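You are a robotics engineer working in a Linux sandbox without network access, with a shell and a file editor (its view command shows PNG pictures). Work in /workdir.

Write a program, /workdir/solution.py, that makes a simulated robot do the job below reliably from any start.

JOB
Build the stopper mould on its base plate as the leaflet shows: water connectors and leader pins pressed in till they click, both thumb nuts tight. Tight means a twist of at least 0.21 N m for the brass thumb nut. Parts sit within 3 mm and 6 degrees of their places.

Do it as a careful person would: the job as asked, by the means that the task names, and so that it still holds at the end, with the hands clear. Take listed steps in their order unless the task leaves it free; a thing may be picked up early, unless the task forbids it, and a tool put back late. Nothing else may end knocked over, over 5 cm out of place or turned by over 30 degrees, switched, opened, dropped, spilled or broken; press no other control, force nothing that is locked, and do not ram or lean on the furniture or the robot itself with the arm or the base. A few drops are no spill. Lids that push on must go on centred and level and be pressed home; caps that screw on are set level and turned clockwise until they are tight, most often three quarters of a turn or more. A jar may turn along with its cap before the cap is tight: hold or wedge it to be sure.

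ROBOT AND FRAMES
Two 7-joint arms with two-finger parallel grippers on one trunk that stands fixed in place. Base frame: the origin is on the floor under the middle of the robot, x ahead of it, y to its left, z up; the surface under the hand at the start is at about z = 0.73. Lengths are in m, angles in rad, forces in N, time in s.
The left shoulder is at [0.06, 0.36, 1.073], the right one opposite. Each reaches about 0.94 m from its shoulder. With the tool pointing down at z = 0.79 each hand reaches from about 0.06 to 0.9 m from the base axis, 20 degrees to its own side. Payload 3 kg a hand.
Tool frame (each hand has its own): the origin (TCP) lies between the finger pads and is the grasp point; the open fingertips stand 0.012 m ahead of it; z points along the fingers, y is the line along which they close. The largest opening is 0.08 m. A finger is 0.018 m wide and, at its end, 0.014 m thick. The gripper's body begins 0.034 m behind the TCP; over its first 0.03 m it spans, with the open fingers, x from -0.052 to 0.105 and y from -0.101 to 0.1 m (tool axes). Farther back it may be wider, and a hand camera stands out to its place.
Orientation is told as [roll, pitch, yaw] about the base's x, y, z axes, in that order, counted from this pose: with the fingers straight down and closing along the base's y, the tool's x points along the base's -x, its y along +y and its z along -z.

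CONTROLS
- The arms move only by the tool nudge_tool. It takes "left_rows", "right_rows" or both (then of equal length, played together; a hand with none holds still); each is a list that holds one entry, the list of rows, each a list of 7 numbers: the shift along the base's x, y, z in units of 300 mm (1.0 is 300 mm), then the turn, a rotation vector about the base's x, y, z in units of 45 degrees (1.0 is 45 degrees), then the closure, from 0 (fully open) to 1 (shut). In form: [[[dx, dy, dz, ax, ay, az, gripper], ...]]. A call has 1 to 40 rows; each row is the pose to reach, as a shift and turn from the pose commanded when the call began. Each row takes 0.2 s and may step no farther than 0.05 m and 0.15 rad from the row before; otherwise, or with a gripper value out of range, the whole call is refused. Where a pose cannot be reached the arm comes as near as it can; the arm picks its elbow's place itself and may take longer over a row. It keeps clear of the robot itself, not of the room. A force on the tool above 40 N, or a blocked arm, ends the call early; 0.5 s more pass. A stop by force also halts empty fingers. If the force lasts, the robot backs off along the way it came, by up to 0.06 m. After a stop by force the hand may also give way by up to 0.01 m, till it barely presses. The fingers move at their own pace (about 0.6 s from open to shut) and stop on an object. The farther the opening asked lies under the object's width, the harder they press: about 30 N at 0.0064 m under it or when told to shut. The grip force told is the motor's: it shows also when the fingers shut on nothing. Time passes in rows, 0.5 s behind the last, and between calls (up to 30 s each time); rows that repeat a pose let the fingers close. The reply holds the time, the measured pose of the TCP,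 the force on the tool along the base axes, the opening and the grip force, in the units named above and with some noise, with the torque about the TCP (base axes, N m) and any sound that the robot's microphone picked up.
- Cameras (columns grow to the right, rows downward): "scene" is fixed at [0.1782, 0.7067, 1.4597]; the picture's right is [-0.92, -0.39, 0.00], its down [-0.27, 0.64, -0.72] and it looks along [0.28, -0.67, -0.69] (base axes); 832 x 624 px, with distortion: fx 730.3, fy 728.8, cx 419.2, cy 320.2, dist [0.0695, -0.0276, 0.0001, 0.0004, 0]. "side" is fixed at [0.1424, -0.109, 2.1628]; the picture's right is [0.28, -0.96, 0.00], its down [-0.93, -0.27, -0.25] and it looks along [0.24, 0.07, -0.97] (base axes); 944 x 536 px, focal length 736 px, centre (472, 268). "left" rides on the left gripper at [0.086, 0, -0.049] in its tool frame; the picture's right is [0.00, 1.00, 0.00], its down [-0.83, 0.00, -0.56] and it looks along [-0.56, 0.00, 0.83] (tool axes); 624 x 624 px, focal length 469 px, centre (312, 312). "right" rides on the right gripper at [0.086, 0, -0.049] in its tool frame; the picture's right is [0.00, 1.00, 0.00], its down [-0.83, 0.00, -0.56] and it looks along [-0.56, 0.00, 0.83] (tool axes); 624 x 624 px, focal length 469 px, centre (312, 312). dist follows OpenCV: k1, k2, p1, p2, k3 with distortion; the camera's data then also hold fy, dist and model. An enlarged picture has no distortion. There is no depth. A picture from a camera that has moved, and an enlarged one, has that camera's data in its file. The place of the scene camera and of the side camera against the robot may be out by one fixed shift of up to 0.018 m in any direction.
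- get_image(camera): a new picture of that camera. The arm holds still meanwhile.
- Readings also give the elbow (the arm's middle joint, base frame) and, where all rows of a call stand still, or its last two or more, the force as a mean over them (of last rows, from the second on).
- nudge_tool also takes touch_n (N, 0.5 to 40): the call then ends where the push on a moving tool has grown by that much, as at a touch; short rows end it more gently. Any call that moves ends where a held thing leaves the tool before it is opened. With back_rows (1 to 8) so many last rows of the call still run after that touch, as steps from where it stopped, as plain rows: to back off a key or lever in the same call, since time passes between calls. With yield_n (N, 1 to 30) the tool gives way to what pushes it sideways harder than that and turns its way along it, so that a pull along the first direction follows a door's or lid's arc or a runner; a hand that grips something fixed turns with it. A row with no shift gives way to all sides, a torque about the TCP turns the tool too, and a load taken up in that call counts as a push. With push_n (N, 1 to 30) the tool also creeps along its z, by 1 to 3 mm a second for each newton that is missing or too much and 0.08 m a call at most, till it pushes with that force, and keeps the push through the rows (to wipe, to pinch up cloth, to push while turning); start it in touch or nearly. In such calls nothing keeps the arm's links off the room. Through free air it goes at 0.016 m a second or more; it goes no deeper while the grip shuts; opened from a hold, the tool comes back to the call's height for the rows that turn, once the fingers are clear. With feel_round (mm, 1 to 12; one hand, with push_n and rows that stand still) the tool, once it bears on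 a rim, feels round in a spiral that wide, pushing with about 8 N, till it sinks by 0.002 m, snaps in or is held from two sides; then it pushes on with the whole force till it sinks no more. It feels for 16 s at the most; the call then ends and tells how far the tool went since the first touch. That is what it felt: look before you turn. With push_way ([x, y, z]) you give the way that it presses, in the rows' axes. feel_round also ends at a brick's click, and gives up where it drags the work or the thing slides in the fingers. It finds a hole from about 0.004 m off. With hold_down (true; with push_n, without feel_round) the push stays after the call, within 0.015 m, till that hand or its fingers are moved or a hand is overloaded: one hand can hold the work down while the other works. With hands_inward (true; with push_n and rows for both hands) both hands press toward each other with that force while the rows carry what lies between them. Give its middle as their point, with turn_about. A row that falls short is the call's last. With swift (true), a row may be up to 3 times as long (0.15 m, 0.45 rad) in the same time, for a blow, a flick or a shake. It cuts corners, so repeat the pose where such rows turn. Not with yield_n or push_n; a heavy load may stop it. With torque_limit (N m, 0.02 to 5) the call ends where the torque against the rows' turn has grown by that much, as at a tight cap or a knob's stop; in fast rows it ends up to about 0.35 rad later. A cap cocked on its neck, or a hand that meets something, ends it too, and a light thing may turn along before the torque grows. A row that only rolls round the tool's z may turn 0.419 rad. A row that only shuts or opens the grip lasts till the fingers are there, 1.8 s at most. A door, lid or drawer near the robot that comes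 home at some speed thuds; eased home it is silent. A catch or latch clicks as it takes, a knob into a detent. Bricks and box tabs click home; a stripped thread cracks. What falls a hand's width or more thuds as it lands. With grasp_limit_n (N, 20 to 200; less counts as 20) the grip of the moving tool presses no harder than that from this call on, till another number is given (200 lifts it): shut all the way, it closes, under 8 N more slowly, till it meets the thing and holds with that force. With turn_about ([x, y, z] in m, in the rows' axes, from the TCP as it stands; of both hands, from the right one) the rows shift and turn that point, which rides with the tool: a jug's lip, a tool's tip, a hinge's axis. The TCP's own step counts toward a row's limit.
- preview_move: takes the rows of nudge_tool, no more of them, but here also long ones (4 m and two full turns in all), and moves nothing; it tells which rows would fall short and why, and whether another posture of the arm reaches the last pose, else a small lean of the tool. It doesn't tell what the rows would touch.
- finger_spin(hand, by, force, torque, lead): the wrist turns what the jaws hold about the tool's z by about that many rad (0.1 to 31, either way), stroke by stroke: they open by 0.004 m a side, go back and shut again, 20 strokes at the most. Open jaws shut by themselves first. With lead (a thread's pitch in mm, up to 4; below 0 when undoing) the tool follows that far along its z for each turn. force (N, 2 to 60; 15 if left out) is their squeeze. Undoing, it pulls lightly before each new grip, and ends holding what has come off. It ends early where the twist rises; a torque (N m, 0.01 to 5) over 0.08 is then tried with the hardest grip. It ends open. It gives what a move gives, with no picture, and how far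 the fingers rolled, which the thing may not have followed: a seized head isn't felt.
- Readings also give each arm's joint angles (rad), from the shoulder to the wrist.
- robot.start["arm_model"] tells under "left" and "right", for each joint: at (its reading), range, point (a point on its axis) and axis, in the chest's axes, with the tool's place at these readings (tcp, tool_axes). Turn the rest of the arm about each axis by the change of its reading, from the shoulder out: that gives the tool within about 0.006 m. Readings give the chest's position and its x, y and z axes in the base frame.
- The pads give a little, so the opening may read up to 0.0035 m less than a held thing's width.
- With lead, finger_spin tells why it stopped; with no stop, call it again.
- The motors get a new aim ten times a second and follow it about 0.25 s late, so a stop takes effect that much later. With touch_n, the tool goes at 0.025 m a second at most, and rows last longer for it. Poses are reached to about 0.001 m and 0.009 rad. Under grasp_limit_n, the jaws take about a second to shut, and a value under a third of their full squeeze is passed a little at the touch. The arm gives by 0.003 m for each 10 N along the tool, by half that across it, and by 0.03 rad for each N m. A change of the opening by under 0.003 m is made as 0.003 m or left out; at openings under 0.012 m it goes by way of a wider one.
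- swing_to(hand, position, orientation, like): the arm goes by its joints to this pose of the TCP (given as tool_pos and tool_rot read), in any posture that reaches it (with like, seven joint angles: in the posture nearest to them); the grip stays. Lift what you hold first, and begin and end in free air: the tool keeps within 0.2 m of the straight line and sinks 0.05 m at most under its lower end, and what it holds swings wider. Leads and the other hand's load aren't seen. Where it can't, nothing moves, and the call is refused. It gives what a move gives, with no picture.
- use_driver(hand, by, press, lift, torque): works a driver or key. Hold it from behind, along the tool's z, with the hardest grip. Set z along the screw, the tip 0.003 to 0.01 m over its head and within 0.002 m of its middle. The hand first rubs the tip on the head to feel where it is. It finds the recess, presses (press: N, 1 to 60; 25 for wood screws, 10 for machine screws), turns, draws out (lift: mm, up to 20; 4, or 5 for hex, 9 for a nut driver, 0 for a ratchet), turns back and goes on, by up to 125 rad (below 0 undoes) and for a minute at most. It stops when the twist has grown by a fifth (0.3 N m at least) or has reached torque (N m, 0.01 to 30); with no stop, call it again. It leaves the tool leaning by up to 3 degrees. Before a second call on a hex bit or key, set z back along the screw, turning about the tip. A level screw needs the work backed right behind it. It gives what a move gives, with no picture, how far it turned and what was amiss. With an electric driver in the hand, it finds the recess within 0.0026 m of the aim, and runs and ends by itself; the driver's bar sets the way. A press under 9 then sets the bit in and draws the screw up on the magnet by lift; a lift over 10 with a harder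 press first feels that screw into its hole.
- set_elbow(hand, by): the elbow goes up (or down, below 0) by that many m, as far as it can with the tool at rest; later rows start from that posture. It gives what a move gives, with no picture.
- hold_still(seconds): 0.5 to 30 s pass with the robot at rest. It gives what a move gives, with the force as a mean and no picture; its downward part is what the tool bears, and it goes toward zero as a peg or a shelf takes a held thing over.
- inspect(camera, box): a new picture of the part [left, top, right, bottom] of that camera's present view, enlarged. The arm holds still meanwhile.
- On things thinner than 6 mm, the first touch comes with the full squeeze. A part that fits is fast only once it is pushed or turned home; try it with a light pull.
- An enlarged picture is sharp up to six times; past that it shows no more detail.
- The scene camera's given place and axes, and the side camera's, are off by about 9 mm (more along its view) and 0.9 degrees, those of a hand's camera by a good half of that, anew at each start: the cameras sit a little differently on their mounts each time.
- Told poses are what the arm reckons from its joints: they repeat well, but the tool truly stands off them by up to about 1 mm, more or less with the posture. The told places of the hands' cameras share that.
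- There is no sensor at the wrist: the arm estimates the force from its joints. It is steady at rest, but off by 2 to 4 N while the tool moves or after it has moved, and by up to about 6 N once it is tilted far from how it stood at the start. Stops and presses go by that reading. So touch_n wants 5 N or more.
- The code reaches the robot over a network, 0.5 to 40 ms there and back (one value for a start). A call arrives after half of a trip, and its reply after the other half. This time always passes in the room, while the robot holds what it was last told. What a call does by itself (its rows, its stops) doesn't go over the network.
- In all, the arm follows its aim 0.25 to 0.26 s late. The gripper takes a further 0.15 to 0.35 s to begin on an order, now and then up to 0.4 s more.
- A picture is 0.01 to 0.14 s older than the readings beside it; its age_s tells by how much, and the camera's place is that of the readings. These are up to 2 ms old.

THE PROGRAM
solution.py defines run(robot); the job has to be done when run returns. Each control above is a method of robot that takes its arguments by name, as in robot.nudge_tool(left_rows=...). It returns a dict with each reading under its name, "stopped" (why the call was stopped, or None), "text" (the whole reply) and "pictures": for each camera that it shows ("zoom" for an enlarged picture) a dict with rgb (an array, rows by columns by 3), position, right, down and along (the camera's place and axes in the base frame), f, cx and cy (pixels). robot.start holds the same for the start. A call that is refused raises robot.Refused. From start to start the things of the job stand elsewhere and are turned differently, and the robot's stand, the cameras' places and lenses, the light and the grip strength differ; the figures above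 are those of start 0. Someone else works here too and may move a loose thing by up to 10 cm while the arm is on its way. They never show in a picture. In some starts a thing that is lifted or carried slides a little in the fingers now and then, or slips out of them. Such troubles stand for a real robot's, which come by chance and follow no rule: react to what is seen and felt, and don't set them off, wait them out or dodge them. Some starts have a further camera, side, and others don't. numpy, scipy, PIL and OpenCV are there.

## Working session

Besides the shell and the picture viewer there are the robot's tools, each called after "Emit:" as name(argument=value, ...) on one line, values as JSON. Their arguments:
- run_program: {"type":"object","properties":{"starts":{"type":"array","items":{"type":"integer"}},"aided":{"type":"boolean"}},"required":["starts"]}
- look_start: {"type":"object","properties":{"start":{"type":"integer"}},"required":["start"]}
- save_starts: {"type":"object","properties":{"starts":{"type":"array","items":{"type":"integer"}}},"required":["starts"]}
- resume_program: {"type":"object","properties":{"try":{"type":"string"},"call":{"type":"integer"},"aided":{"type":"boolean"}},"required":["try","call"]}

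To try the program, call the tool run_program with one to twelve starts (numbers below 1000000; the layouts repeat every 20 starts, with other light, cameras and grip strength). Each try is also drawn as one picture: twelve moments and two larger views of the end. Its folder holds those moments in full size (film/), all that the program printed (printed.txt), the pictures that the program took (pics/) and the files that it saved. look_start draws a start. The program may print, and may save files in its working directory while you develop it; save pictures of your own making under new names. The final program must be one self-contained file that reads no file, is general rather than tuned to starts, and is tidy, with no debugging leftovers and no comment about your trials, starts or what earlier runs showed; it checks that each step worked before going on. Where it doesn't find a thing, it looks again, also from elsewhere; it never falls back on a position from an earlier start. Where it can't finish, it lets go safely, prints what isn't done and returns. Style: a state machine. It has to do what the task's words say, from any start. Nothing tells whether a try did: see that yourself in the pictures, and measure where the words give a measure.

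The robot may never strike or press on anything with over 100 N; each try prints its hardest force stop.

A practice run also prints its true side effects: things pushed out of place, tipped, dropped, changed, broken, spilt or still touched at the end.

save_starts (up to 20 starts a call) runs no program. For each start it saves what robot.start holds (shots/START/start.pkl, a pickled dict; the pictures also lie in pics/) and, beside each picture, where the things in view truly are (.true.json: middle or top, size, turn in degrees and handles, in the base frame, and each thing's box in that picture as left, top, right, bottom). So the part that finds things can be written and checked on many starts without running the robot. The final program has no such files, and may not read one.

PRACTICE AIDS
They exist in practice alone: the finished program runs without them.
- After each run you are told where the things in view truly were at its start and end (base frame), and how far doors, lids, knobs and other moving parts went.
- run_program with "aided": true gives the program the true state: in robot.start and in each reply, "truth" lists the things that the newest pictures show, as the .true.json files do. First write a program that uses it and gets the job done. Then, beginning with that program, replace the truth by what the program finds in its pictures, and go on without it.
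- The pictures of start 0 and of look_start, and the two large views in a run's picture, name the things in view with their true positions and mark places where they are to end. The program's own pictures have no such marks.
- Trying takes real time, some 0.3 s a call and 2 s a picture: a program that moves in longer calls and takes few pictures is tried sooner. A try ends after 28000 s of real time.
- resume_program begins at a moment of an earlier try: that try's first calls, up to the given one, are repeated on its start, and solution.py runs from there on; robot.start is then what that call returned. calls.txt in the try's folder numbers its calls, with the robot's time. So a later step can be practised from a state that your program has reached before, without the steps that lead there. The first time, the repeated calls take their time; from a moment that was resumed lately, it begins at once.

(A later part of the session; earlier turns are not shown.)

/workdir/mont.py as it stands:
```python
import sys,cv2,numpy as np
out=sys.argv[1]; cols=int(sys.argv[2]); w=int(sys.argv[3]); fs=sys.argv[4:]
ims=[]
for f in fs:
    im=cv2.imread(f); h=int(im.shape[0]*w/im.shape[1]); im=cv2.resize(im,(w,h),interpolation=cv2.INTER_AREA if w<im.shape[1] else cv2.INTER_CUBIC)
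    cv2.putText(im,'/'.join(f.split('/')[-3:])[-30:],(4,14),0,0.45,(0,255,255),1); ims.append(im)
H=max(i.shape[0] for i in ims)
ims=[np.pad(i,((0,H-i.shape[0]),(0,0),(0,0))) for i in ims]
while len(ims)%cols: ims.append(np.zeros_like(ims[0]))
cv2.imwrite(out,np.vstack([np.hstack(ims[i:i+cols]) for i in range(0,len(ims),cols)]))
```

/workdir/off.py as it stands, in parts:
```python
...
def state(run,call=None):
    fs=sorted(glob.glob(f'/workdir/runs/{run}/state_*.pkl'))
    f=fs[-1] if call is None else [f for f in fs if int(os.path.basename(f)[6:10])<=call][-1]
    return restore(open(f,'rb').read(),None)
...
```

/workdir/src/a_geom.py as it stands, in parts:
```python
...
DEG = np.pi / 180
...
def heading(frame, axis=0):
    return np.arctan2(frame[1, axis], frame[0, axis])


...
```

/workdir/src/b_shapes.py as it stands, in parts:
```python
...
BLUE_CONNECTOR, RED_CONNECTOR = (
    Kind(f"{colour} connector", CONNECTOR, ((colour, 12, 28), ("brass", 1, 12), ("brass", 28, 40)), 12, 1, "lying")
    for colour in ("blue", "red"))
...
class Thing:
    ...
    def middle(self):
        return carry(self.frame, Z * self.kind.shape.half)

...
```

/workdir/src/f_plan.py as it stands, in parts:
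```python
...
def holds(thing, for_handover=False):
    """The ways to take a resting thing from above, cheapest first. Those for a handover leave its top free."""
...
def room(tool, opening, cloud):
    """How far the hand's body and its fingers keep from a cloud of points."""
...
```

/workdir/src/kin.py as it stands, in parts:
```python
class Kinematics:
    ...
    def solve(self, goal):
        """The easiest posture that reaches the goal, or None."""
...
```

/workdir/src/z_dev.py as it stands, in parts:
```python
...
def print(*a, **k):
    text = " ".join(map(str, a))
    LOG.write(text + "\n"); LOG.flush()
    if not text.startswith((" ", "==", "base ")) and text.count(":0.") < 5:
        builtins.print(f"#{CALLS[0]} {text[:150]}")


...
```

```bash
cd /workdir
cat > /tmp/t7.py <<'EOF'
exec(open('off.py').read())
b=state('015_start2',94); site=b.site; pl=b.planner
th=[t for t in site.things if t.kind is BLUE_CONNECTOR][0]; print(th.middle,heading(th.frame,2)/DEG,site.base[:3,3])
cloud=site.cloud(th)
for fh in (True,False):
  for hold in holds(th,fh):
    tool=th.frame@hold.tool
    print(fh,round(hold.width*1e3),round(hold.cost,1),np.array(room(tool,hold.opening,cloud))*1e3,[h.arm.solve(tool) is not None for h in b.hands])
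for t in site.things:
    if np.linalg.norm(t.middle-th.middle)<0.12: print(t.kind.name,(t.middle-th.middle)*1e3)
c=site.clutter; print((np.linalg.norm(c[:,:2]-th.middle[:2],axis=1)<0.1).sum())
EOF
python3 /tmp/t7.py;  python3 mont.py v/m1.png 3 520 runs/015_start2/dev_map.jpg $(ls runs/015_start2/pics/*right.png | tail -2)
```

```text
[ 0.51 -0.13  0.74] 144.18206959274764 [0.56 0.01 0.75]
True 17 0.0 [0. 0.] [True, True]
True 17 1.2 [0. 0.] [True, True]
True 17 1.2 [0. 0.] [True, True]
False 17 0.0 [0. 0.] [True, True]
False 17 0.0 [0. 0.] [True, True]
False 41 1.0 [0. 0.] [True, True]
False 41 1.0 [10.08  0.  ] [True, True]
False 17 1.2 [0. 0.] [True, True]
False 17 1.2 [0. 0.] [True, True]
False 17 1.2 [0. 0.] [True, True]
False 17 1.2 [0. 0.] [True, True]
False 41 1.3 [0. 0.] [True, True]
False 41 1.3 [0. 0.] [True, True]
False 41 1.3 [6.74 0.  ] [True, True]
False 41 1.3 [13.77  0.  ] [True, True]
False 41 2.2 [0. 0.] [True, True]
False 41 2.2 [0. 0.] [True, True]
False 41 2.2 [0. 0.] [True, True]
False 41 2.2 [18.33  0.  ] [True, True]
False 41 2.6 [0. 0.] [True, True]
False 41 2.6 [0. 0.] [True, True]
False 41 2.6 [0. 0.] [True, True]
False 41 2.6 [0. 0.] [True, True]
False 41 2.6 [0. 0.] [True, True]
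False 41 2.6 [18.34  0.  ] [True, True]
False 41 2.6 [0. 0.] [True, True]
False 41 2.6 [18.33  0.  ] [True, True]
return spring [-39.03  57.35   3.45]
return spring [ 10.34 -56.19   3.45]
blue connector [0. 0. 0.]
red connector [111.5  41.9   0. ]
0
```

View /workdir/v/m1.png

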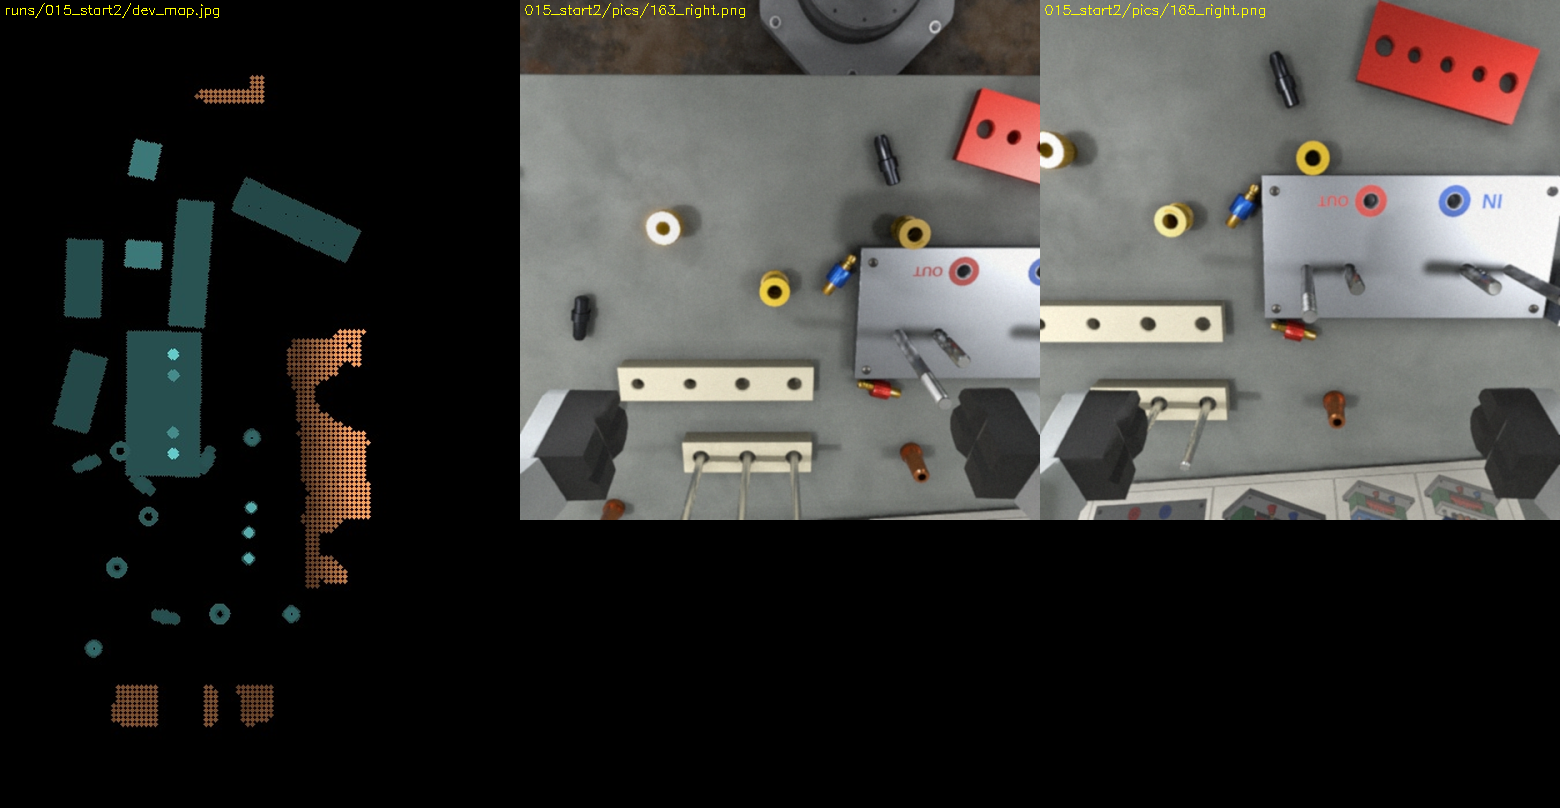

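```bash
cd /workdir && ls /tmp/*.pkl | tr '\n' ' '; cat dev.py devcal.py tfind.py tplan.py tmap.py | cut -c1-220
```

```text
/tmp/cal0.pkl /tmp/cal1.pkl /tmp/cal10.pkl /tmp/cal11.pkl /tmp/cal12.pkl /tmp/cal13.pkl /tmp/cal15.pkl /tmp/cal17.pkl /tmp/cal2.pkl /tmp/cal3.pkl /tmp/cal4.pkl /tmp/cal5.pkl /tmp/cal6.pkl /tmp/cal7.pkl /tmp/cal8.pkl /tmp/cal9.pkl /tmp/found0.pkl /tmp/found1.pkl /tmp/found10.pkl /tmp/found11.pkl /tmp/found12.pkl /tmp/found13.pkl /tmp/found15.pkl /tmp/found17.pkl /tmp/found2.pkl /tmp/found3.pkl /tmp/found4.pkl /tmp/found5.pkl /tmp/found6.pkl /tmp/found7.pkl /tmp/found8.pkl /tmp/found9.pkl import glob,pickle,time,sys
for f in ('a_geom','kin','b_shapes','c_vision','d_find','e_hand','f_plan'):
    try: src=open(f'/workdir/src/{f}.py').read()
    except FileNotFoundError: continue
    exec(compile(src,f,'exec'))
np.set_printoptions(precision=2,suppress=True,linewidth=170)
FINGERS=[(Block((30,34,50)),shift(0,s*0.052,-0.033)) for s in (1,-1)]
def white_of(pics):
    w=np.median(np.vstack([p['rgb'][:450:4,::4].reshape(-1,3)/(p['rgb'][:450:4,::4].reshape(-1,3).mean(1,keepdims=True)+1) for p in pics]),0); return w/w.mean()
def load(s):
    D=pickle.load(open(sorted(glob.glob(f'/workdir/runs/00[67]_start{s}/log.pkl')+glob.glob(f'/workdir/runs/008_start{s}/log.pkl'))[0],'rb'))
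    W={h:white_of([c for c in D['views'] if c['hand']==h]) for h in ('left','right')}
    L=[]
    for c in D['views']:
        v=View(c,pose(),W[c['hand']]); v.hand=c['hand']; v.tag=c['tag']; t=v.told@inverse(CAMERA); v.screens=[(a,t@b) for a,b in FINGERS]; L.append(v)
    return L,D['truth']
def draw(v,items,scale=1):
    im=cv2.resize(np.clip(v.image[...,::-1],0,255).astype(np.uint8),None,fx=scale,fy=scale,interpolation=cv2.INTER_CUBIC)
    for shape,frame in items:
        for p in v.edges_of(shape,frame)[1]: cv2.circle(im,tuple(int(x*16) for x in (p+.5)*scale-.5),12,(255,0,255),-1,cv2.LINE_AA,4)
    return im
exec(open('dev.py').read())
import os
def calib(s):
    L,T=load(s)
    f=f'/tmp/cal{s}.pkl'
    if os.path.exists(f): base,m=pickle.load(open(f,'rb'))
    else:
        base=find_ports(L[0],0.746)
        base,m=calibrate({h:[v for v in L if v.hand==h and v.tag=='cal'] for h in('left','right')},base); pickle.dump((base,m),open(f,'wb'))
    for v in L: v.camera=v.told@m[v.hand]
    return L,T,base
NAMES={'black ejector plate':EJECTOR_PLATE,'red retainer plate':RETAINER_PLATE,'silver core plate':CORE_PLATE,'blue clamp plate':CLAMP_PLATE,'copper core':CORE,'yellow return spring':SPRING,'green riser block':RISER,'bla
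if __name__=='__main__':
  for s in map(int,sys.argv[1:]):
    L,T,base=calib(s); t0=time.time()
    V=[v for v in L if v.tag=='survey']
    O=Overview(V,base[2,3]-0.016,base[:2,3]+[-0.23,-0.6],base[:2,3]+[0.36,0.6])
    print('start',s,'overview',round(time.time()-t0,1))
    for k in PARTS+(PIN_RACK,LONG_RACK):
        if k is EJECTOR_PIN: continue
        t0=time.time(); F=O.find(k,[k.rests]); out=[]
        for f in F:
            e=[np.linalg.norm(f.middle[:2]-t['centre'][:2]) for t in T if NAMES.get(t['name']) is k]
            out.append(f"{f.score:.2f}"+(f"({min(e)*1e3:.1f})" if e and min(e)<0.01 else ''))
        print(f'  {k.name:22s} {time.time()-t0:.1f}s',*out)
__name__='x'; exec(open('devcal.py').read())
for s in map(int,sys.argv[1:]):
    L,T,base=calib(s); t0=time.time()
    V=[v for v in L if v.tag=='survey']
    O=Overview(V,base[2,3]-0.016,base[:2,3]+[-0.23,-0.6],base[:2,3]+[0.36,0.6])
    K=[k for k in PARTS+(PIN_RACK,LONG_RACK) if k is not EJECTOR_PIN]
    slab=Thing(Kind('base',Assembly.SLAB[0],()),base@Assembly.SLAB[1])
    C=O.find(K,[slab]); opts=O.opts; out=[]
    for k in K:
        ch=[c for c in C if c.kind is k]
        rej=[o.score for o in opts if o.kind is k and not any(overlap(o,c) for c in C+[slab])]
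        bad=[t for t in T if NAMES.get(t['name']) is k and min([np.linalg.norm(c.middle[:2]-t['centre'][:2]) for c in ch]+[1])>0.003]
        out.append(''.join(w[0] for w in k.name.split())+':'+','.join(f'{c.score*100:.0f}' for c in ch)+f'/{max(rej+[0])*100:.0f}'+('!!' if bad or len(ch)<k.count else ''))
    print(s,f'{time.time()-t0:.0f}s',*out,flush=True)
    pickle.dump([(c.kind.name,c.frame,c.score) for c in C],open(f'/tmp/found{s}.pkl','wb'))
__name__='x'; exec(open('devcal.py').read())
KN={k.name:k for k in PARTS+(PIN_RACK,LONG_RACK)}
class R: pass
for s in map(int,sys.argv[1:]):
    r=R(); r.start=pickle.load(open(f'shots/{s}/start.pkl','rb')); hands=[Hand(r,h) for h in ('left','right')]
    base=pickle.load(open(f'/tmp/cal{s}.pkl','rb'))[0]; site=Site(base)
    site.things=[Thing(KN[n],f) for n,f,_ in pickle.load(open(f'/tmp/found{s}.pkl','rb'))]
    rack=[t for t in site.things if t.kind is PIN_RACK][0]; site.things+=[Thing(EJECTOR_PIN,rack.frame@p) for p in PIN_POCKETS]
    P=Planner(site,hands); out=[]; t0=time.time()
    for step in STEPS:
        opts=[(P.plan(t,step),t) for t in site.things if t.kind is step.kind]
        if opts:
            (b,c),t=min(opts,key=lambda o:o[0][1]); site.things.remove(t)
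            nm=''.join(w[0] for w in step.kind.name.split())
            if b is None: out.append(nm+':NONE')
            else:
                lean=np.degrees(np.arcsin(b[0].tool[2,0])); rise=(b[1].frame[2,3]-(base@step.place)[2,3])*1e3
                out.append(f"{nm}:{b[0].hand.side[0]}{c:.0f}"+(f"L{lean:.0f}" if abs(lean)>1 else '')+(f"^{rise:.0f}" if rise>0.5 else ''))
        site.built.append(step)
    print(s,f'{time.time()-t0:.0f}s',*out,flush=True)
__name__='x'; exec(open('devcal.py').read())
KN={k.name:k for k in PARTS+(PIN_RACK,LONG_RACK)}
ims=[]
for s in map(int,sys.argv[1:]):
    L,T,base=calib(s)
    V=[v for v in L if v.tag=='survey']
    O=Overview(V,base[2,3]-0.016+0.015,base[:2,3]+[-0.23,-0.6],base[:2,3]+[0.36,0.6])
    g=np.dstack(np.meshgrid(*map(np.arange,O.size)))*O.STEP+O.low
    w=np.array([e[...,2]/(np.linalg.norm(g-v.eye[:2],axis=2)+0.05) for v,e,i in O.sheets]); im=np.array([i*110/v.level for v,e,i in O.sheets])
    im=np.take_along_axis(im,w.argmax(0)[None,...,None],0)[0]; im=np.clip(im[...,::-1],0,255).astype(np.uint8).copy()
    for n,f,sc in pickle.load(open(f'/tmp/found{s}.pkl','rb')):
        cv2.polylines(im,[((Thing(KN[n],f).footprint(0.004)-O.low)/O.STEP).astype(np.int32)],True,(255,0,255))
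    ims.append(im)
cv2.imwrite('v/m1.png',np.hstack(ims))
```

```bash
cd /workdir && ls && wc -l src/*.py && cat src/a_geom.py && cat src/e_hand.py
```

```text
an1.py
build.py
cal.npy
cal1.py
cal2.npy
cal2.py
dev.py
devcal.py
dump.py
dump.txt
ex1.py
ex2.py
ex3.py
ex4.py
mont.py
off.py
pics
rect.py
runs
shots
solution.py
src
start0
t.py
tf.sh
tfind.py
tmap.py
tplan.py
v
vlib.py
xlib.py
   79 src/a_geom.py
  304 src/b_shapes.py
  252 src/c_vision.py
  182 src/d_find.py
  135 src/e_hand.py
  310 src/f_plan.py
  399 src/g_build.py
   70 src/kin.py
  106 src/z_dev.py
 1837 total
"""Builds the stopper mould on its base plate, following the leaflet.

Lengths are in metres unless a name or comment says mm; poses are 4 x 4 matrices.
"""
import itertools
from dataclasses import dataclass, field

import cv2
import numpy as np
from scipy.optimize import least_squares
from scipy.spatial import cKDTree
from scipy.spatial.transform import Rotation

MM = 0.001
DEG = np.pi / 180
X, Y, Z = np.eye(3)


# ---------------------------------------------------------------- geometry

def rotation(vector):
    return cv2.Rodrigues(np.asarray(vector, float))[0]


def rotation_vector(matrix):
    return Rotation.from_matrix(matrix).as_rotvec()


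def pose(turn=None, place=(0, 0, 0)):
    result = np.eye(4)
    if turn is not None:
        result[:3, :3] = turn
    result[:3, 3] = place
    return result


def shift(x=0.0, y=0.0, z=0.0):
    return pose(None, (x, y, z))


def spin(axis, angle):
    return pose(rotation(axis * angle))


def inverse(frame):
    return pose(frame[:3, :3].T, -frame[:3, :3].T @ frame[:3, 3])


def carry(frame, points):
    return np.asarray(points) @ frame[:3, :3].T + frame[:3, 3]


def unit(vectors):
    return vectors / (np.linalg.norm(vectors, axis=-1, keepdims=True) + 1e-12)


def heading(frame, axis=0):
    return np.arctan2(frame[1, axis], frame[0, axis])


def gap(a, b):
    """Distance and angle between two poses."""
    return (np.linalg.norm(a[:3, 3] - b[:3, 3]),
            np.linalg.norm(rotation_vector(a[:3, :3] @ b[:3, :3].T)))


def align(a, b):
    """The smallest rotation that takes direction a to direction b."""
    axis = np.cross(a, b)
    return rotation(unit(axis) * np.arctan2(np.linalg.norm(axis), np.dot(a, b)))


DOWNWARD = pose(np.diag([-1.0, 1.0, -1.0]))


def tool_down(place, yaw=0.0, lean=0.0):
    """The tool pointing down; a positive lean raises its camera."""
    return shift(*place) @ spin(Z, yaw) @ spin(Y, lean) @ DOWNWARD



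# ---------------------------------------------------------------- hands

CAMERA = pose(rotation(Y * -34.26 * DEG) @ rotation(Z * 90 * DEG), (0.0859, 0, -0.0485))
WIDEST = 0.08
FINGERTIP = 12 * MM
FINGER = Block((23, 27, 47))
BODY_BOXES = np.array([[(-21, -102, -50), (21, 102, -34)], [(-32, -103, -115), (32, 103, -44)],
                       [(-53, -18, -115), (-27, 18, -47)], [(75, -14, -90), (114, 14, -49)],
                       [(32, -14, -115), (85, 14, -72)], [(-60, -60, -300), (60, 60, -108)]]) * MM
FINGER_BOXES = np.array([[(-9, 0, 5), (9, 15, 12)], [(-9.5, 0, -5), (9.5, 18, 5)],
                         [(-10, 0, -18), (10, 22, -5)], [(-11, 0, -34), (11, 27, -18)]]) * MM


class Trouble(Exception):
    """A step did not go as it should."""


def hand_boxes(opening):
    """The hand as boxes in the tool's frame, each given by two opposite corners."""
    finger = FINGER_BOXES + Y * opening / 2
    return np.vstack([BODY_BOXES, finger, finger * [1, -1, 1]])


def raised(frame, height):
    return shift(z=max(height - frame[2, 3], 0)) @ frame


def camera_at(place, yaw, lean):
    """The tool's pose that brings its camera to a place."""
    tool = tool_down((0, 0, 0), yaw, lean)
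    return shift(*place - (tool @ CAMERA)[:3, 3]) @ tool


def looking_at(target, distance, yaw, lean):
    """The tool's pose whose camera faces a target from a distance."""
    return camera_at(target - distance * (tool_down((0, 0, 0), yaw, lean) @ CAMERA)[:3, 2], yaw, lean)


class Hand:
    """One arm with its gripper and camera. 'aim' is the pose last commanded, 'tool' the measured one."""

    def __init__(self, robot, side):
        self.robot, self.side = robot, side
        self.sign = 1 if side == "left" else -1
        self.arm = Kinematics(robot.start["arm_model"][side], np.array(robot.start["chest position"]))
        self.home = tool_down((0.40, 0.62 * self.sign, 1.1))
        self.mount, self.white = pose(), None
        self.note(robot.start)
        self.aim, self.opening = self.tool, WIDEST

    def note(self, reply):
        def reading(name):
            return np.array(reply[f"{self.side}_{name}"])

        self.reply = reply
        self.tool = pose(Rotation.from_euler("xyz", reading("tool_rot")).as_matrix(), reading("tool_pos")) @ DOWNWARD
        self.joints, self.force, self.width = reading("joint angles"), reading("force"), float(reading("grip_width"))

    def arrive(self, reply, goal):
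        """Takes in the reply to a move and tells whether it got there."""
        self.note(reply)
        distance, angle = gap(self.tool, goal)
        arrived = not reply["stopped"] and distance < 5 * MM and angle < 0.06
        self.aim = goal if arrived else self.tool
        return arrived

    def glide(self, goal, stride=0.04, pause=0, **options):
        """Moves straight to a pose, by rows of a given length."""
        distance, angle = gap(goal, self.aim)
        count = int(min(np.ceil(max(distance / stride, angle / 0.12, 1)), 40 - pause))
        move = np.r_[(goal[:3, 3] - self.aim[:3, 3]) / 0.3,
                     rotation_vector(goal[:3, :3] @ self.aim[:3, :3].T) / (np.pi / 4)]
        rows = [[*(move * min(row / count, 1)).tolist(), float(1 - self.opening / WIDEST)]
                for row in range(1, count + pause + 1)]
        return self.arrive(self.robot.nudge_tool(**{f"{self.side}_rows": [rows]}, **options), goal)

    def move(self, goal, **options):
        if not self.glide(goal, **options):
            raise Trouble(f"the {self.side} hand was held up ({self.reply['stopped'] or 'out of reach'})")

    def back_off(self, way):
        """Draws away from a contact, during which the commanded pose may have run ahead of the tool."""
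        self.glide(shift(*way) @ self.aim, stride=0.01)
        self.aim = self.tool

    def grip(self, opening):
        self.opening = min(opening, WIDEST)
        self.glide(self.aim, pause=1)

    def withdraw(self):
        """Eases the fingers off whatever they touch and draws them back."""
        if gap(self.aim, self.home)[0] > 0.01:
            self.grip(max(self.opening, self.width + 0.008))
            self.back_off(-0.07 * self.tool[:3, 2])

    def twirl(self, angle, torque, pitch):
        """Screws on what lies between the fingers, and returns how far they rolled."""
        self.note(self.robot.finger_spin(hand=self.side, by=float(angle), force=15, torque=torque, lead=pitch / MM))
        self.aim, self.opening = self.tool, self.width
        return self.reply["fingers rolled"]

    def swing(self, goal, posture=None):
        """Goes to a pose by the joints, through free air."""
        posture = self.arm.solve(goal) if posture is None else self.arm.follow(goal, posture)
        if posture is None:
            raise Trouble(f"the {self.side} arm has no posture for a pose")
        orientation = Rotation.from_matrix((goal @ DOWNWARD)[:3, :3]).as_euler("xyz")
        try:
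            reply = self.robot.swing_to(hand=self.side, position=goal[:3, 3].tolist(),
                                        orientation=orientation.tolist(), like=posture.tolist())
        except self.robot.Refused as refusal:
            raise Trouble(f"the {self.side} arm could not swing ({refusal})") from refusal
        if not self.arrive(reply, goal):
            raise Trouble(f"the {self.side} arm's swing was cut short ({reply['stopped']})")

    def picture(self, target=None, radius=None):
        """A picture as it comes, enlarged around a target if one is given."""
        if target is None:
            return self.robot.get_image(camera=self.side)["pictures"][self.side]
        local = carry(inverse(self.tool @ CAMERA @ self.mount), target)
        half = np.clip(469 * radius / local[2], 60, 311)
        middle = np.clip(312 + 469 * local[:2] / local[2], half, 624 - half)
        box = np.r_[middle - half, middle + half].astype(int).tolist()
        return self.robot.inspect(camera=self.side, box=box)["pictures"]["zoom"]

    def look(self, target=None, radius=None):
        picture = self.picture(target, radius)
        if self.white is None:
            pixels = picture["rgb"][:450].reshape(-1, 3) + 1.0
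            self.white = np.median(pixels / pixels.mean(axis=1, keepdims=True), axis=0)
        fingers = [(FINGER, self.tool @ shift(0, side * (self.width / 2 + FINGER.half[1] + MM), -34 * MM))
                   for side in (1, -1)]
        return View(picture, self.mount, self.white, fingers)
```

```bash
cd /workdir && cat src/b_shapes.py && cat src/kin.py
```

```text
# ---------------------------------------------------------------- shapes

def circle(centre, radius, spacing):
    """Points and tangents of a level circle."""
    count = max(12, int(2 * np.pi * radius / spacing))
    angles = np.arange(count) * 2 * np.pi / count
    outward = np.c_[np.cos(angles), np.sin(angles), np.zeros(count)]
    return np.hstack([centre + radius * outward, np.cross(Z, outward)])


def line(a, b, spacing):
    """Points and tangents of a straight edge."""
    a, b = np.asarray(a, float), np.asarray(b, float)
    count = max(1, int(np.linalg.norm(b - a) / spacing))
    along = (np.arange(count)[:, None] + 0.5) / count
    return np.hstack([a + (b - a) * along, np.tile(unit(b - a), (count, 1))])


def trace(polygon, spacing):
    """Evenly spaced points round a polygon."""
    closed = np.vstack([polygon, polygon[:1]])
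    way = np.r_[0, np.cumsum(np.linalg.norm(np.diff(closed, axis=0), axis=1))]
    stops = np.linspace(0, way[-1], int(np.clip(way[-1] / spacing, 12, 400)), endpoint=False)
    return np.stack([np.interp(stops, way, values) for values in closed.T], axis=1)


class Turned:
    """A body of revolution about z. The profile lists (height, radius) in mm."""

    SPACING = 1.2 * MM

    def __init__(self, profile, bore=0.0, reversible=False):
        self.profile = np.array(profile, float) * MM
        self.bore, self.reversible = bore * MM, reversible
        self.height, radius = self.profile.max(axis=0)
        self.half = np.array([radius, radius, self.height / 2])
        self.walls = np.array([[*a, *b] for a, b in itertools.pairwise(self.profile) if b[0] > a[0]])
        steps = [point for i, point in enumerate(self.profile) if i in (0, len(profile) - 1)
                 or point[0] in (self.profile[i - 1, 0], self.profile[i + 1, 0])]
        self.rims = np.vstack([circle(Z * h, r, self.SPACING) for h, r in steps])
        self.mouths = [circle(Z * h, self.bore, self.SPACING) for h in (0, self.height)]

    def radius_at(self, height):
        return np.interp(height, *self.profile.T, left=0, right=0)

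    def corners(self, margin):
        """Points that span the body, grown by a margin."""
        return np.vstack([circle(Z * (h + margin * (2 * h / self.height - 1)), r + margin, 4 * MM)[:, :3]
                          for h, r in self.profile])

    def surface(self):
        """Points all over the body, for keeping clear of it."""
        heights = np.linspace(0, self.height, int(self.height / (4 * MM)) + 2)
        return np.vstack([self.corners(0)] + [circle(Z * h, self.radius_at(h), 3 * MM)[:, :3] for h in heights])

    def edges(self, eye):
        """The edges that show from a point, as rows of point and tangent."""
        distance = np.hypot(*eye[:2]) + 1e-9
        toward = np.array([*eye[:2] / distance, 0])
        across = np.cross(Z, toward)
        found = [self.rims]
        for h0, r0, h1, r1 in self.walls:
            cosine = (r0 + (r1 - r0) / (h1 - h0) * (eye[2] - h0)) / distance
            for side in (1, -1) if abs(cosine) < 0.9 else ():
                outward = cosine * toward + side * np.sqrt(1 - cosine ** 2) * across
                found.append(line(Z * h0 + r0 * outward, Z * h1 + r1 * outward, self.SPACING))
        if self.bore and not 0 < eye[2] < self.height:
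            found.append(self.mouths[int(eye[2] > 0)])
        found = np.vstack(found)
        mouth = np.hypot(found[:, 0], found[:, 1]) < self.bore + 1e-6
        return found[mouth | ~self.hides(found[:, :3], eye)]

    def hides(self, points, eye):
        """Which points lie behind the body, seen from the eye."""
        ray = (eye - points)[:, None]
        start = points[:, None]
        h0, r0, h1, r1 = self.walls.T
        ends = (np.stack([h0 + 0.2 * MM, h1 - 0.2 * MM])[:, None] - start[..., 2]) / (ray[..., 2] + 1e-12)
        first, last = np.maximum(ends.min(0), 0), np.minimum(ends.max(0), 1)
        nearest = -np.sum(start[..., :2] * ray[..., :2], -1) / (np.sum(ray[..., :2] ** 2, -1) + 1e-12)
        at = start + ray * np.clip(nearest, first, last)[..., None]
        radius = r0 + (r1 - r0) * (at[..., 2] - h0) / (h1 - h0)
        return np.any((first < last) & (np.hypot(at[..., 0], at[..., 1]) < radius - 0.25 * MM), axis=1)

    def skin(self, eye, low, high):
        """Points of the surface between two heights that face the eye."""
        heights, angles = np.meshgrid(np.linspace(low, high, 7)[1:-1], np.arange(12) * np.pi / 6)
        outward = np.c_[np.cos(angles.ravel()), np.sin(angles.ravel()), np.zeros(angles.size)]
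        points = outward * self.radius_at(heights.ravel())[:, None] + Z * heights.ravel()[:, None]
        found = [points[np.sum(unit(eye - points) * outward, axis=1) > 0.3]]
        for end, facing in ((0, eye[2] < 0), (-1, eye[2] > self.height)):
            h, r = self.profile[end]
            if facing and low <= h <= high:
                found.append(circle(Z * h, (r + self.bore) / 2, 2 * MM)[:, :3])
        found = np.vstack(found)
        return found[~self.hides(found, eye)]

    def attitudes(self):
        """The ways in which it can rest on a level surface."""
        result = {"upright": pose()}
        if not self.reversible:
            result["inverted"] = shift(z=self.height) @ spin(X, np.pi)
        h, r = self.profile.T
        ahead = h > self.height / 2
        slope = max(np.min((r[i] - r[~ahead]) / (h[i] - h[~ahead])) for i in np.flatnonzero(ahead))
        lying = spin(Y, np.pi / 2 - np.arctan(slope)) @ shift(z=-self.height / 2)
        result["lying"] = shift(z=-carry(lying, np.c_[r, 0 * r, h])[:, 2].min()) @ lying
        return result


class Block:
    """A box standing on z = 0 with holes along x, given as (x, radius of the rim) in mm."""

    SPACING = 2.5 * MM

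    def __init__(self, size, holes=(), blind=(), floors=()):
        self.half = np.array(size) * MM / 2
        self.height, self.reversible = 2 * self.half[2], not blind and not floors
        self.holes = [(s * x * MM, r * MM) for x, r in (*holes, *blind) for s in ((1, -1) if x else (1,))]
        through = [(s * x * MM, r * MM) for x, r in (*holes, *floors) for s in ((1, -1) if x else (1,))]
        self.mouths = [np.vstack([np.zeros((0, 6))] + [circle([x, 0, z], r, 2 * MM) for x, r in found])
                       for z, found in ((0, through), (self.height, self.holes))]
        self.sides = []
        for along, a, b in ((0, 1, 2), (1, 0, 2), (2, 0, 1)):
            for sa, sb in itertools.product((1, -1), repeat=2):
                na, nb = np.eye(3)[a] * sa, np.eye(3)[b] * sb
                middle = (na + nb + Z) * self.half
                reach = np.eye(3)[along] * self.half
                self.sides.append((middle, na, nb, line(middle - reach, middle + reach, self.SPACING)))

    def corners(self, margin):
        return np.array(list(itertools.product((1, -1), repeat=3))) * (self.half + margin) + Z * self.half

    def surface(self):
        grid = np.stack(np.meshgrid(*(np.linspace(-1, 1, int(h / (2.5 * MM)) + 2) for h in self.half)), -1)
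        return (grid[np.abs(grid).max(axis=-1) == 1] + Z) * self.half

    def edges(self, eye):
        found = [edge for middle, na, nb, edge in self.sides
                 if max(unit(eye - middle) @ na, unit(eye - middle) @ nb) > 0.08]
        if not 0 < eye[2] < self.height:
            found.append(self.mouths[int(eye[2] > 0)])
        return np.vstack([np.zeros((0, 6))] + found)

    def hides(self, points, eye):
        half = self.half - 0.3 * MM
        ends = (np.stack([-half, half])[:, None] + Z * self.half - points) / (eye - points + 1e-12)
        return np.maximum(ends.min(0).max(1), 0) < np.minimum(ends.max(0).min(1), 1)

    def skin(self, eye, low, high):
        grid = np.array(list(itertools.product(np.linspace(-0.85, 0.85, 8), (-0.7, 0.7))))
        found = []
        for axis, sign in itertools.product(range(3), (1, -1)):
            points = (np.insert(grid, axis, sign, axis=1) + Z) * self.half
            if unit(eye - points.mean(axis=0))[axis] * sign > 0.4:
                found.append(points)
        return np.vstack([np.zeros((0, 3))] + found)

    def attitudes(self):
        result = {"upright": pose()}
        if not self.reversible:
            result["inverted"] = shift(z=self.height) @ spin(X, np.pi)
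        if self.half[2] > 0.4 * self.half.max():
            result["lying"] = shift(z=self.half[0]) @ spin(Y, np.pi / 2) @ shift(z=-self.half[2])
            result["sideways"] = shift(z=self.half[1]) @ spin(X, np.pi / 2) @ shift(z=-self.half[2])
        return result


class Assembly:
    """The base plate with its posts, and the parts on it as (shape, pose). The origin is on the plate's
    face, midway between the posts; x runs along them toward the IN port, y toward the ports."""

    PORTS = np.array([[34, 58, 0], [-34, 58, 0]]) * MM
    SLAB = (Block((244, 122, 16)), shift(0, 17 * MM, -16 * MM))
    POSTS = [(shape, shift(x=side * x * MM)) for side in (1, -1) for x, shape in (
        (86, Turned([(0, 5), (101, 5), (102, 4)])), (50, Turned([(0, 6), (48.5, 6), (50, 4.5)])))]

    def __init__(self, parts=()):
        self.members = [self.SLAB, *self.POSTS, *parts]

    def edges(self, eye):
        found = [circle(port, 13 * MM, 1.5 * MM) for port in self.PORTS]
        for shape, frame in self.members:
            edges = shape.edges(carry(inverse(frame), eye))[::1 if isinstance(shape, Block) else 2]
            found.append(np.hstack([carry(frame, edges[:, :3]), edges[:, 3:] @ frame[:3, :3].T]))
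        found = np.vstack(found)
        found = found[found[:, 2] > -1e-6]
        return found[~self.hides(found[:, :3], eye)]

    def hides(self, points, eye):
        return np.any([shape.hides(carry(inverse(frame), points), carry(inverse(frame), eye))
                       for shape, frame in self.members], axis=0)

    def surface(self):
        return np.vstack([carry(frame, shape.surface()) for shape, frame in self.members])


@dataclass(frozen=True, eq=False)
class Kind:
    """A kind of thing. Its paint lists (colour, lowest height, highest height), and
    the fingertips go as far as 'grip' under its top; all in mm."""

    name: str
    shape: object
    paint: tuple = ()
    grip: float = 0.0
    count: int = 1
    rests: str = "upright"


CONNECTOR = Turned([(0, 3.9), (1.1, 5), (12, 5), (12, 8.3), (12.7, 8.8), (27.3, 8.8), (28, 8.3), (28, 4.5),
                    (32.8, 4.5), (33.8, 3.5), (35, 3.5), (36, 4.5), (40.5, 4.5), (41, 4)])
BLUE_CONNECTOR, RED_CONNECTOR = (
    Kind(f"{colour} connector", CONNECTOR, ((colour, 12, 28), ("brass", 1, 12), ("brass", 28, 40)), 12, 1, "lying")
    for colour in ("blue", "red"))
EJECTOR_PLATE = Kind("black ejector plate", Block((128, 56, 14), [(50, 7.6)], [(0, 8.3), (26, 8.3)]),
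                     (("black", 0, 14),), 10)
EJECTOR_PIN = Kind("ejector pin", Turned([(0, 7), (6, 7), (6, 4), (87, 4), (88, 3)]), (("steel", 12, 88),), 18, 3)
RETAINER_PLATE = Kind("red retainer plate", Block((128, 56, 10), [(0, 5.9), (26, 5.9), (50, 7.6)]),
                      (("red", 0, 10),), 8)
SPRING = Kind("return spring", Turned([(0, 12.5), (2.5, 12.5), (2.5, 11.3), (22, 11.3), (22, 12.5), (24.5, 12.5)],
                                      6.5, True), (("yellow", 0, 24.5),), 9, 2)
RISER = Kind("riser block", Block((40, 56, 50), [(0, 7)]), (("green", 0, 50),), 13, 2)
CORE_PLATE = Kind("silver core plate", Block((212, 56, 18), [(86, 6.8)], [(0, 11.9), (26, 11.9), (50, 7.2)],
                                             [(0, 5.7), (26, 5.7)]), (("steel", 0, 18),), 14)
LEADER_PIN = Kind("leader pin", Turned([(0, 4.8), (1.2, 6), (13, 6), (13, 8), (21.6, 8), (21.6, 7.6), (22.7, 6),
                                        (37, 6), (41, 4)]), (("jet", 0, 41),), 16, 2, "lying")
CORE = Kind("copper core", Turned([(0, 11), (6, 11), (6, 8.6), (32.5, 7.7), (34, 6.3)], 4.3),
            (("copper", 0, 34),), 16, 3)
CLAMP_PLATE = Kind("blue clamp plate", Block((212, 56, 10), [(0, 10.1), (26, 10.1), (50, 9.7), (86, 6.8)]),
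                   (("blue", 0, 10),), 8)
NUT = Kind("thumb nut", Turned([(0, 9), (12, 9), (15, 13.8), (27, 13.8), (28, 13)], 5.6), (("brass", 0, 28),), 9, 2)
PIN_RACK = Kind("pin rack", Block((124, 34, 16), blind=[(0, 8.3), (45, 8.3)]), (("cream", 0, 16),))
LONG_RACK = Kind("long rack", Block((178, 34, 16), blind=[(24, 6.6), (72, 6.6)]), (("cream", 0, 16),))
BASE_PLATE = Kind("base plate", Assembly.SLAB[0])
PIN_POCKETS = [shift(x * MM, 0, 5 * MM) for x in (-45, 0, 45)]


@dataclass(frozen=True)
class Step:
    """One part's place on the base plate, and the height at which its foot meets what guides it; in mm."""

    kind: Kind
    x: float
    y: float
    z: float
    mouth: float
    finish: str = "lay"

    @property
    def place(self):
        return shift(self.x * MM, self.y * MM, self.z * MM)


STEPS = (
    Step(BLUE_CONNECTOR, 34, 58, -12, 0, "press"),
    Step(RED_CONNECTOR, -34, 58, -12, 0, "press"),
    Step(EJECTOR_PLATE, 0, 0, 0, 50),
    *(Step(EJECTOR_PIN, x, 0, 8, 14) for x in (0, 26, -26)),
    Step(RETAINER_PLATE, 0, 0, 14, 96),
    *(Step(SPRING, x, 0, 24, 50) for x in (50, -50)),
    *(Step(RISER, x, 0, 0, 102) for x in (86, -86)),
    Step(CORE_PLATE, 0, 0, 50, 102),
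    *(Step(LEADER_PIN, x, 0, 55, 68, "press") for x in (50, -50)),
    *(Step(CORE, x, 0, 62, 96) for x in (0, 26, -26)),
    Step(CLAMP_PLATE, 0, 0, 68, 102),
    *(Step(NUT, x, 0, 78, 102, "screw") for x in (86, -86)),
)
PARTS = tuple(dict.fromkeys(step.kind for step in STEPS))


@dataclass(eq=False)
class Thing:
    """One thing on the bench, and how well the pictures bore it out."""

    kind: Kind
    frame: np.ndarray
    score: float = 0.0

    @property
    def middle(self):
        return carry(self.frame, Z * self.kind.shape.half)

    @property
    def lies(self):
        return abs(self.frame[2, 2]) < 0.7

    @property
    def stands(self):
        return self.frame[2, 2] >= 0.7

    @property
    def has_heading(self):
        return self.lies or isinstance(self.kind.shape, Block)

    def turned(self, yaw):
        """Its pose after a turn about the vertical through its middle."""
        return shift(*self.middle) @ spin(Z, yaw) @ shift(*-self.middle) @ self.frame

    def footprint(self, margin=0.0):
        """The outline seen from above, as a convex polygon."""
        corners = carry(self.frame, self.kind.shape.corners(margin))
        return cv2.convexHull(corners[:, :2].astype(np.float32))[:, 0]

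class Kinematics:
    """One arm's joints, from the model that the robot tells."""

    EASY = np.array([0.3, 0.2, 0.0, 2.0, 0.0, 1.2, -0.8])
    STIFFNESS = np.array([0.25, 0.1, 1.0, 0.1, 0.3, 0.15, 0.05])
    MARGIN = 0.08

    def __init__(self, model, chest):
        self.zero = np.array(model["at"])
        self.low, self.high = np.array(model["range"]).T
        self.points = np.array(model["point"]) + chest
        self.axes = unit(np.array(model["axis"]))
        turn = Rotation.from_matrix(np.array(model["tool_axes"]).T).as_matrix()
        self.tool = pose(turn, np.array(model["tcp"]) + chest)

    def forward(self, joints):
        """The tool's pose, and each joint's point and axis."""
        turn, place = np.eye(3), np.zeros(3)
        points, axes = np.zeros((7, 3)), np.zeros((7, 3))
        for i, angle in enumerate(joints - self.zero):
            points[i], axes[i] = turn @ self.points[i] + place, turn @ self.axes[i]
            turn = turn @ rotation(self.axes[i] * angle)
            place = points[i] - turn @ self.points[i]
        return pose(turn, place) @ self.tool, points, axes

    def follow(self, goal, joints, relax=0.0):
        """Joint angles near the given ones that reach the goal, or None."""
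        low, high = self.low + self.MARGIN, self.high - self.MARGIN
        joints = np.clip(joints, low, high)
        for step in range(40):
            tool, points, axes = self.forward(joints)
            error = np.r_[goal[:3, 3] - tool[:3, 3],
                          0.3 * cv2.Rodrigues(goal[:3, :3] @ tool[:3, :3].T)[0][:, 0]]
            pull = relax * self.STIFFNESS * (self.EASY - joints) * (step < 20)
            if np.linalg.norm(error) < 3e-4 and not pull.any():
                return joints
            jacobian = np.vstack([np.cross(axes, tool[:3, 3] - points).T, 0.3 * axes.T])
            free = np.ones(7)
            for _ in range(2):
                active = jacobian * free
                change = pull * free + active.T @ np.linalg.solve(
                    active @ active.T + 2e-4 * np.eye(6), error - active @ pull)
                free = free * ((joints + change > low) & (joints + change < high))
                if free.all():
                    break
            joints = np.clip(joints + change * min(1, 0.5 / (np.abs(change).max() + 1e-9)), low, high)
        return None

    def strain(self, joints):
        """How far a posture is from an easy one, and how near the joints' ends."""
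        room = np.minimum(joints - self.low, self.high - joints)
        return (self.STIFFNESS @ (joints - self.EASY) ** 2
                + 8 * np.sum(np.maximum(0.4 - room, 0) ** 2) + 3 * max(0.9 - joints[3], 0))

    def solve(self, goal):
        """The easiest posture that reaches the goal, or None."""
        offset = goal[:2, 3] - self.points[0, :2]
        swing = np.arctan2(offset[1], offset[0]) * self.axes[0, 2]
        found = []
        for forearm in (0.0,) if goal[2, 2] < -0.9 else (0.0, 1.2, -1.2):
            seed = np.array([swing, 0.3, 0.0, 2.0, forearm, 1.2, -0.8])
            tool, _, axes = self.forward(seed)
            rest = tool[:3, :3].T @ align(goal[:3, 2], tool[:3, 2]) @ goal[:3, 0]
            seed[6] += np.arctan2(rest[1], rest[0]) * np.sign(axes[6] @ tool[:3, 2])
            joints = self.follow(goal, seed, relax=0.5)
            if joints is not None:
                found.append(joints)
        return min(found, key=self.strain, default=None)
```

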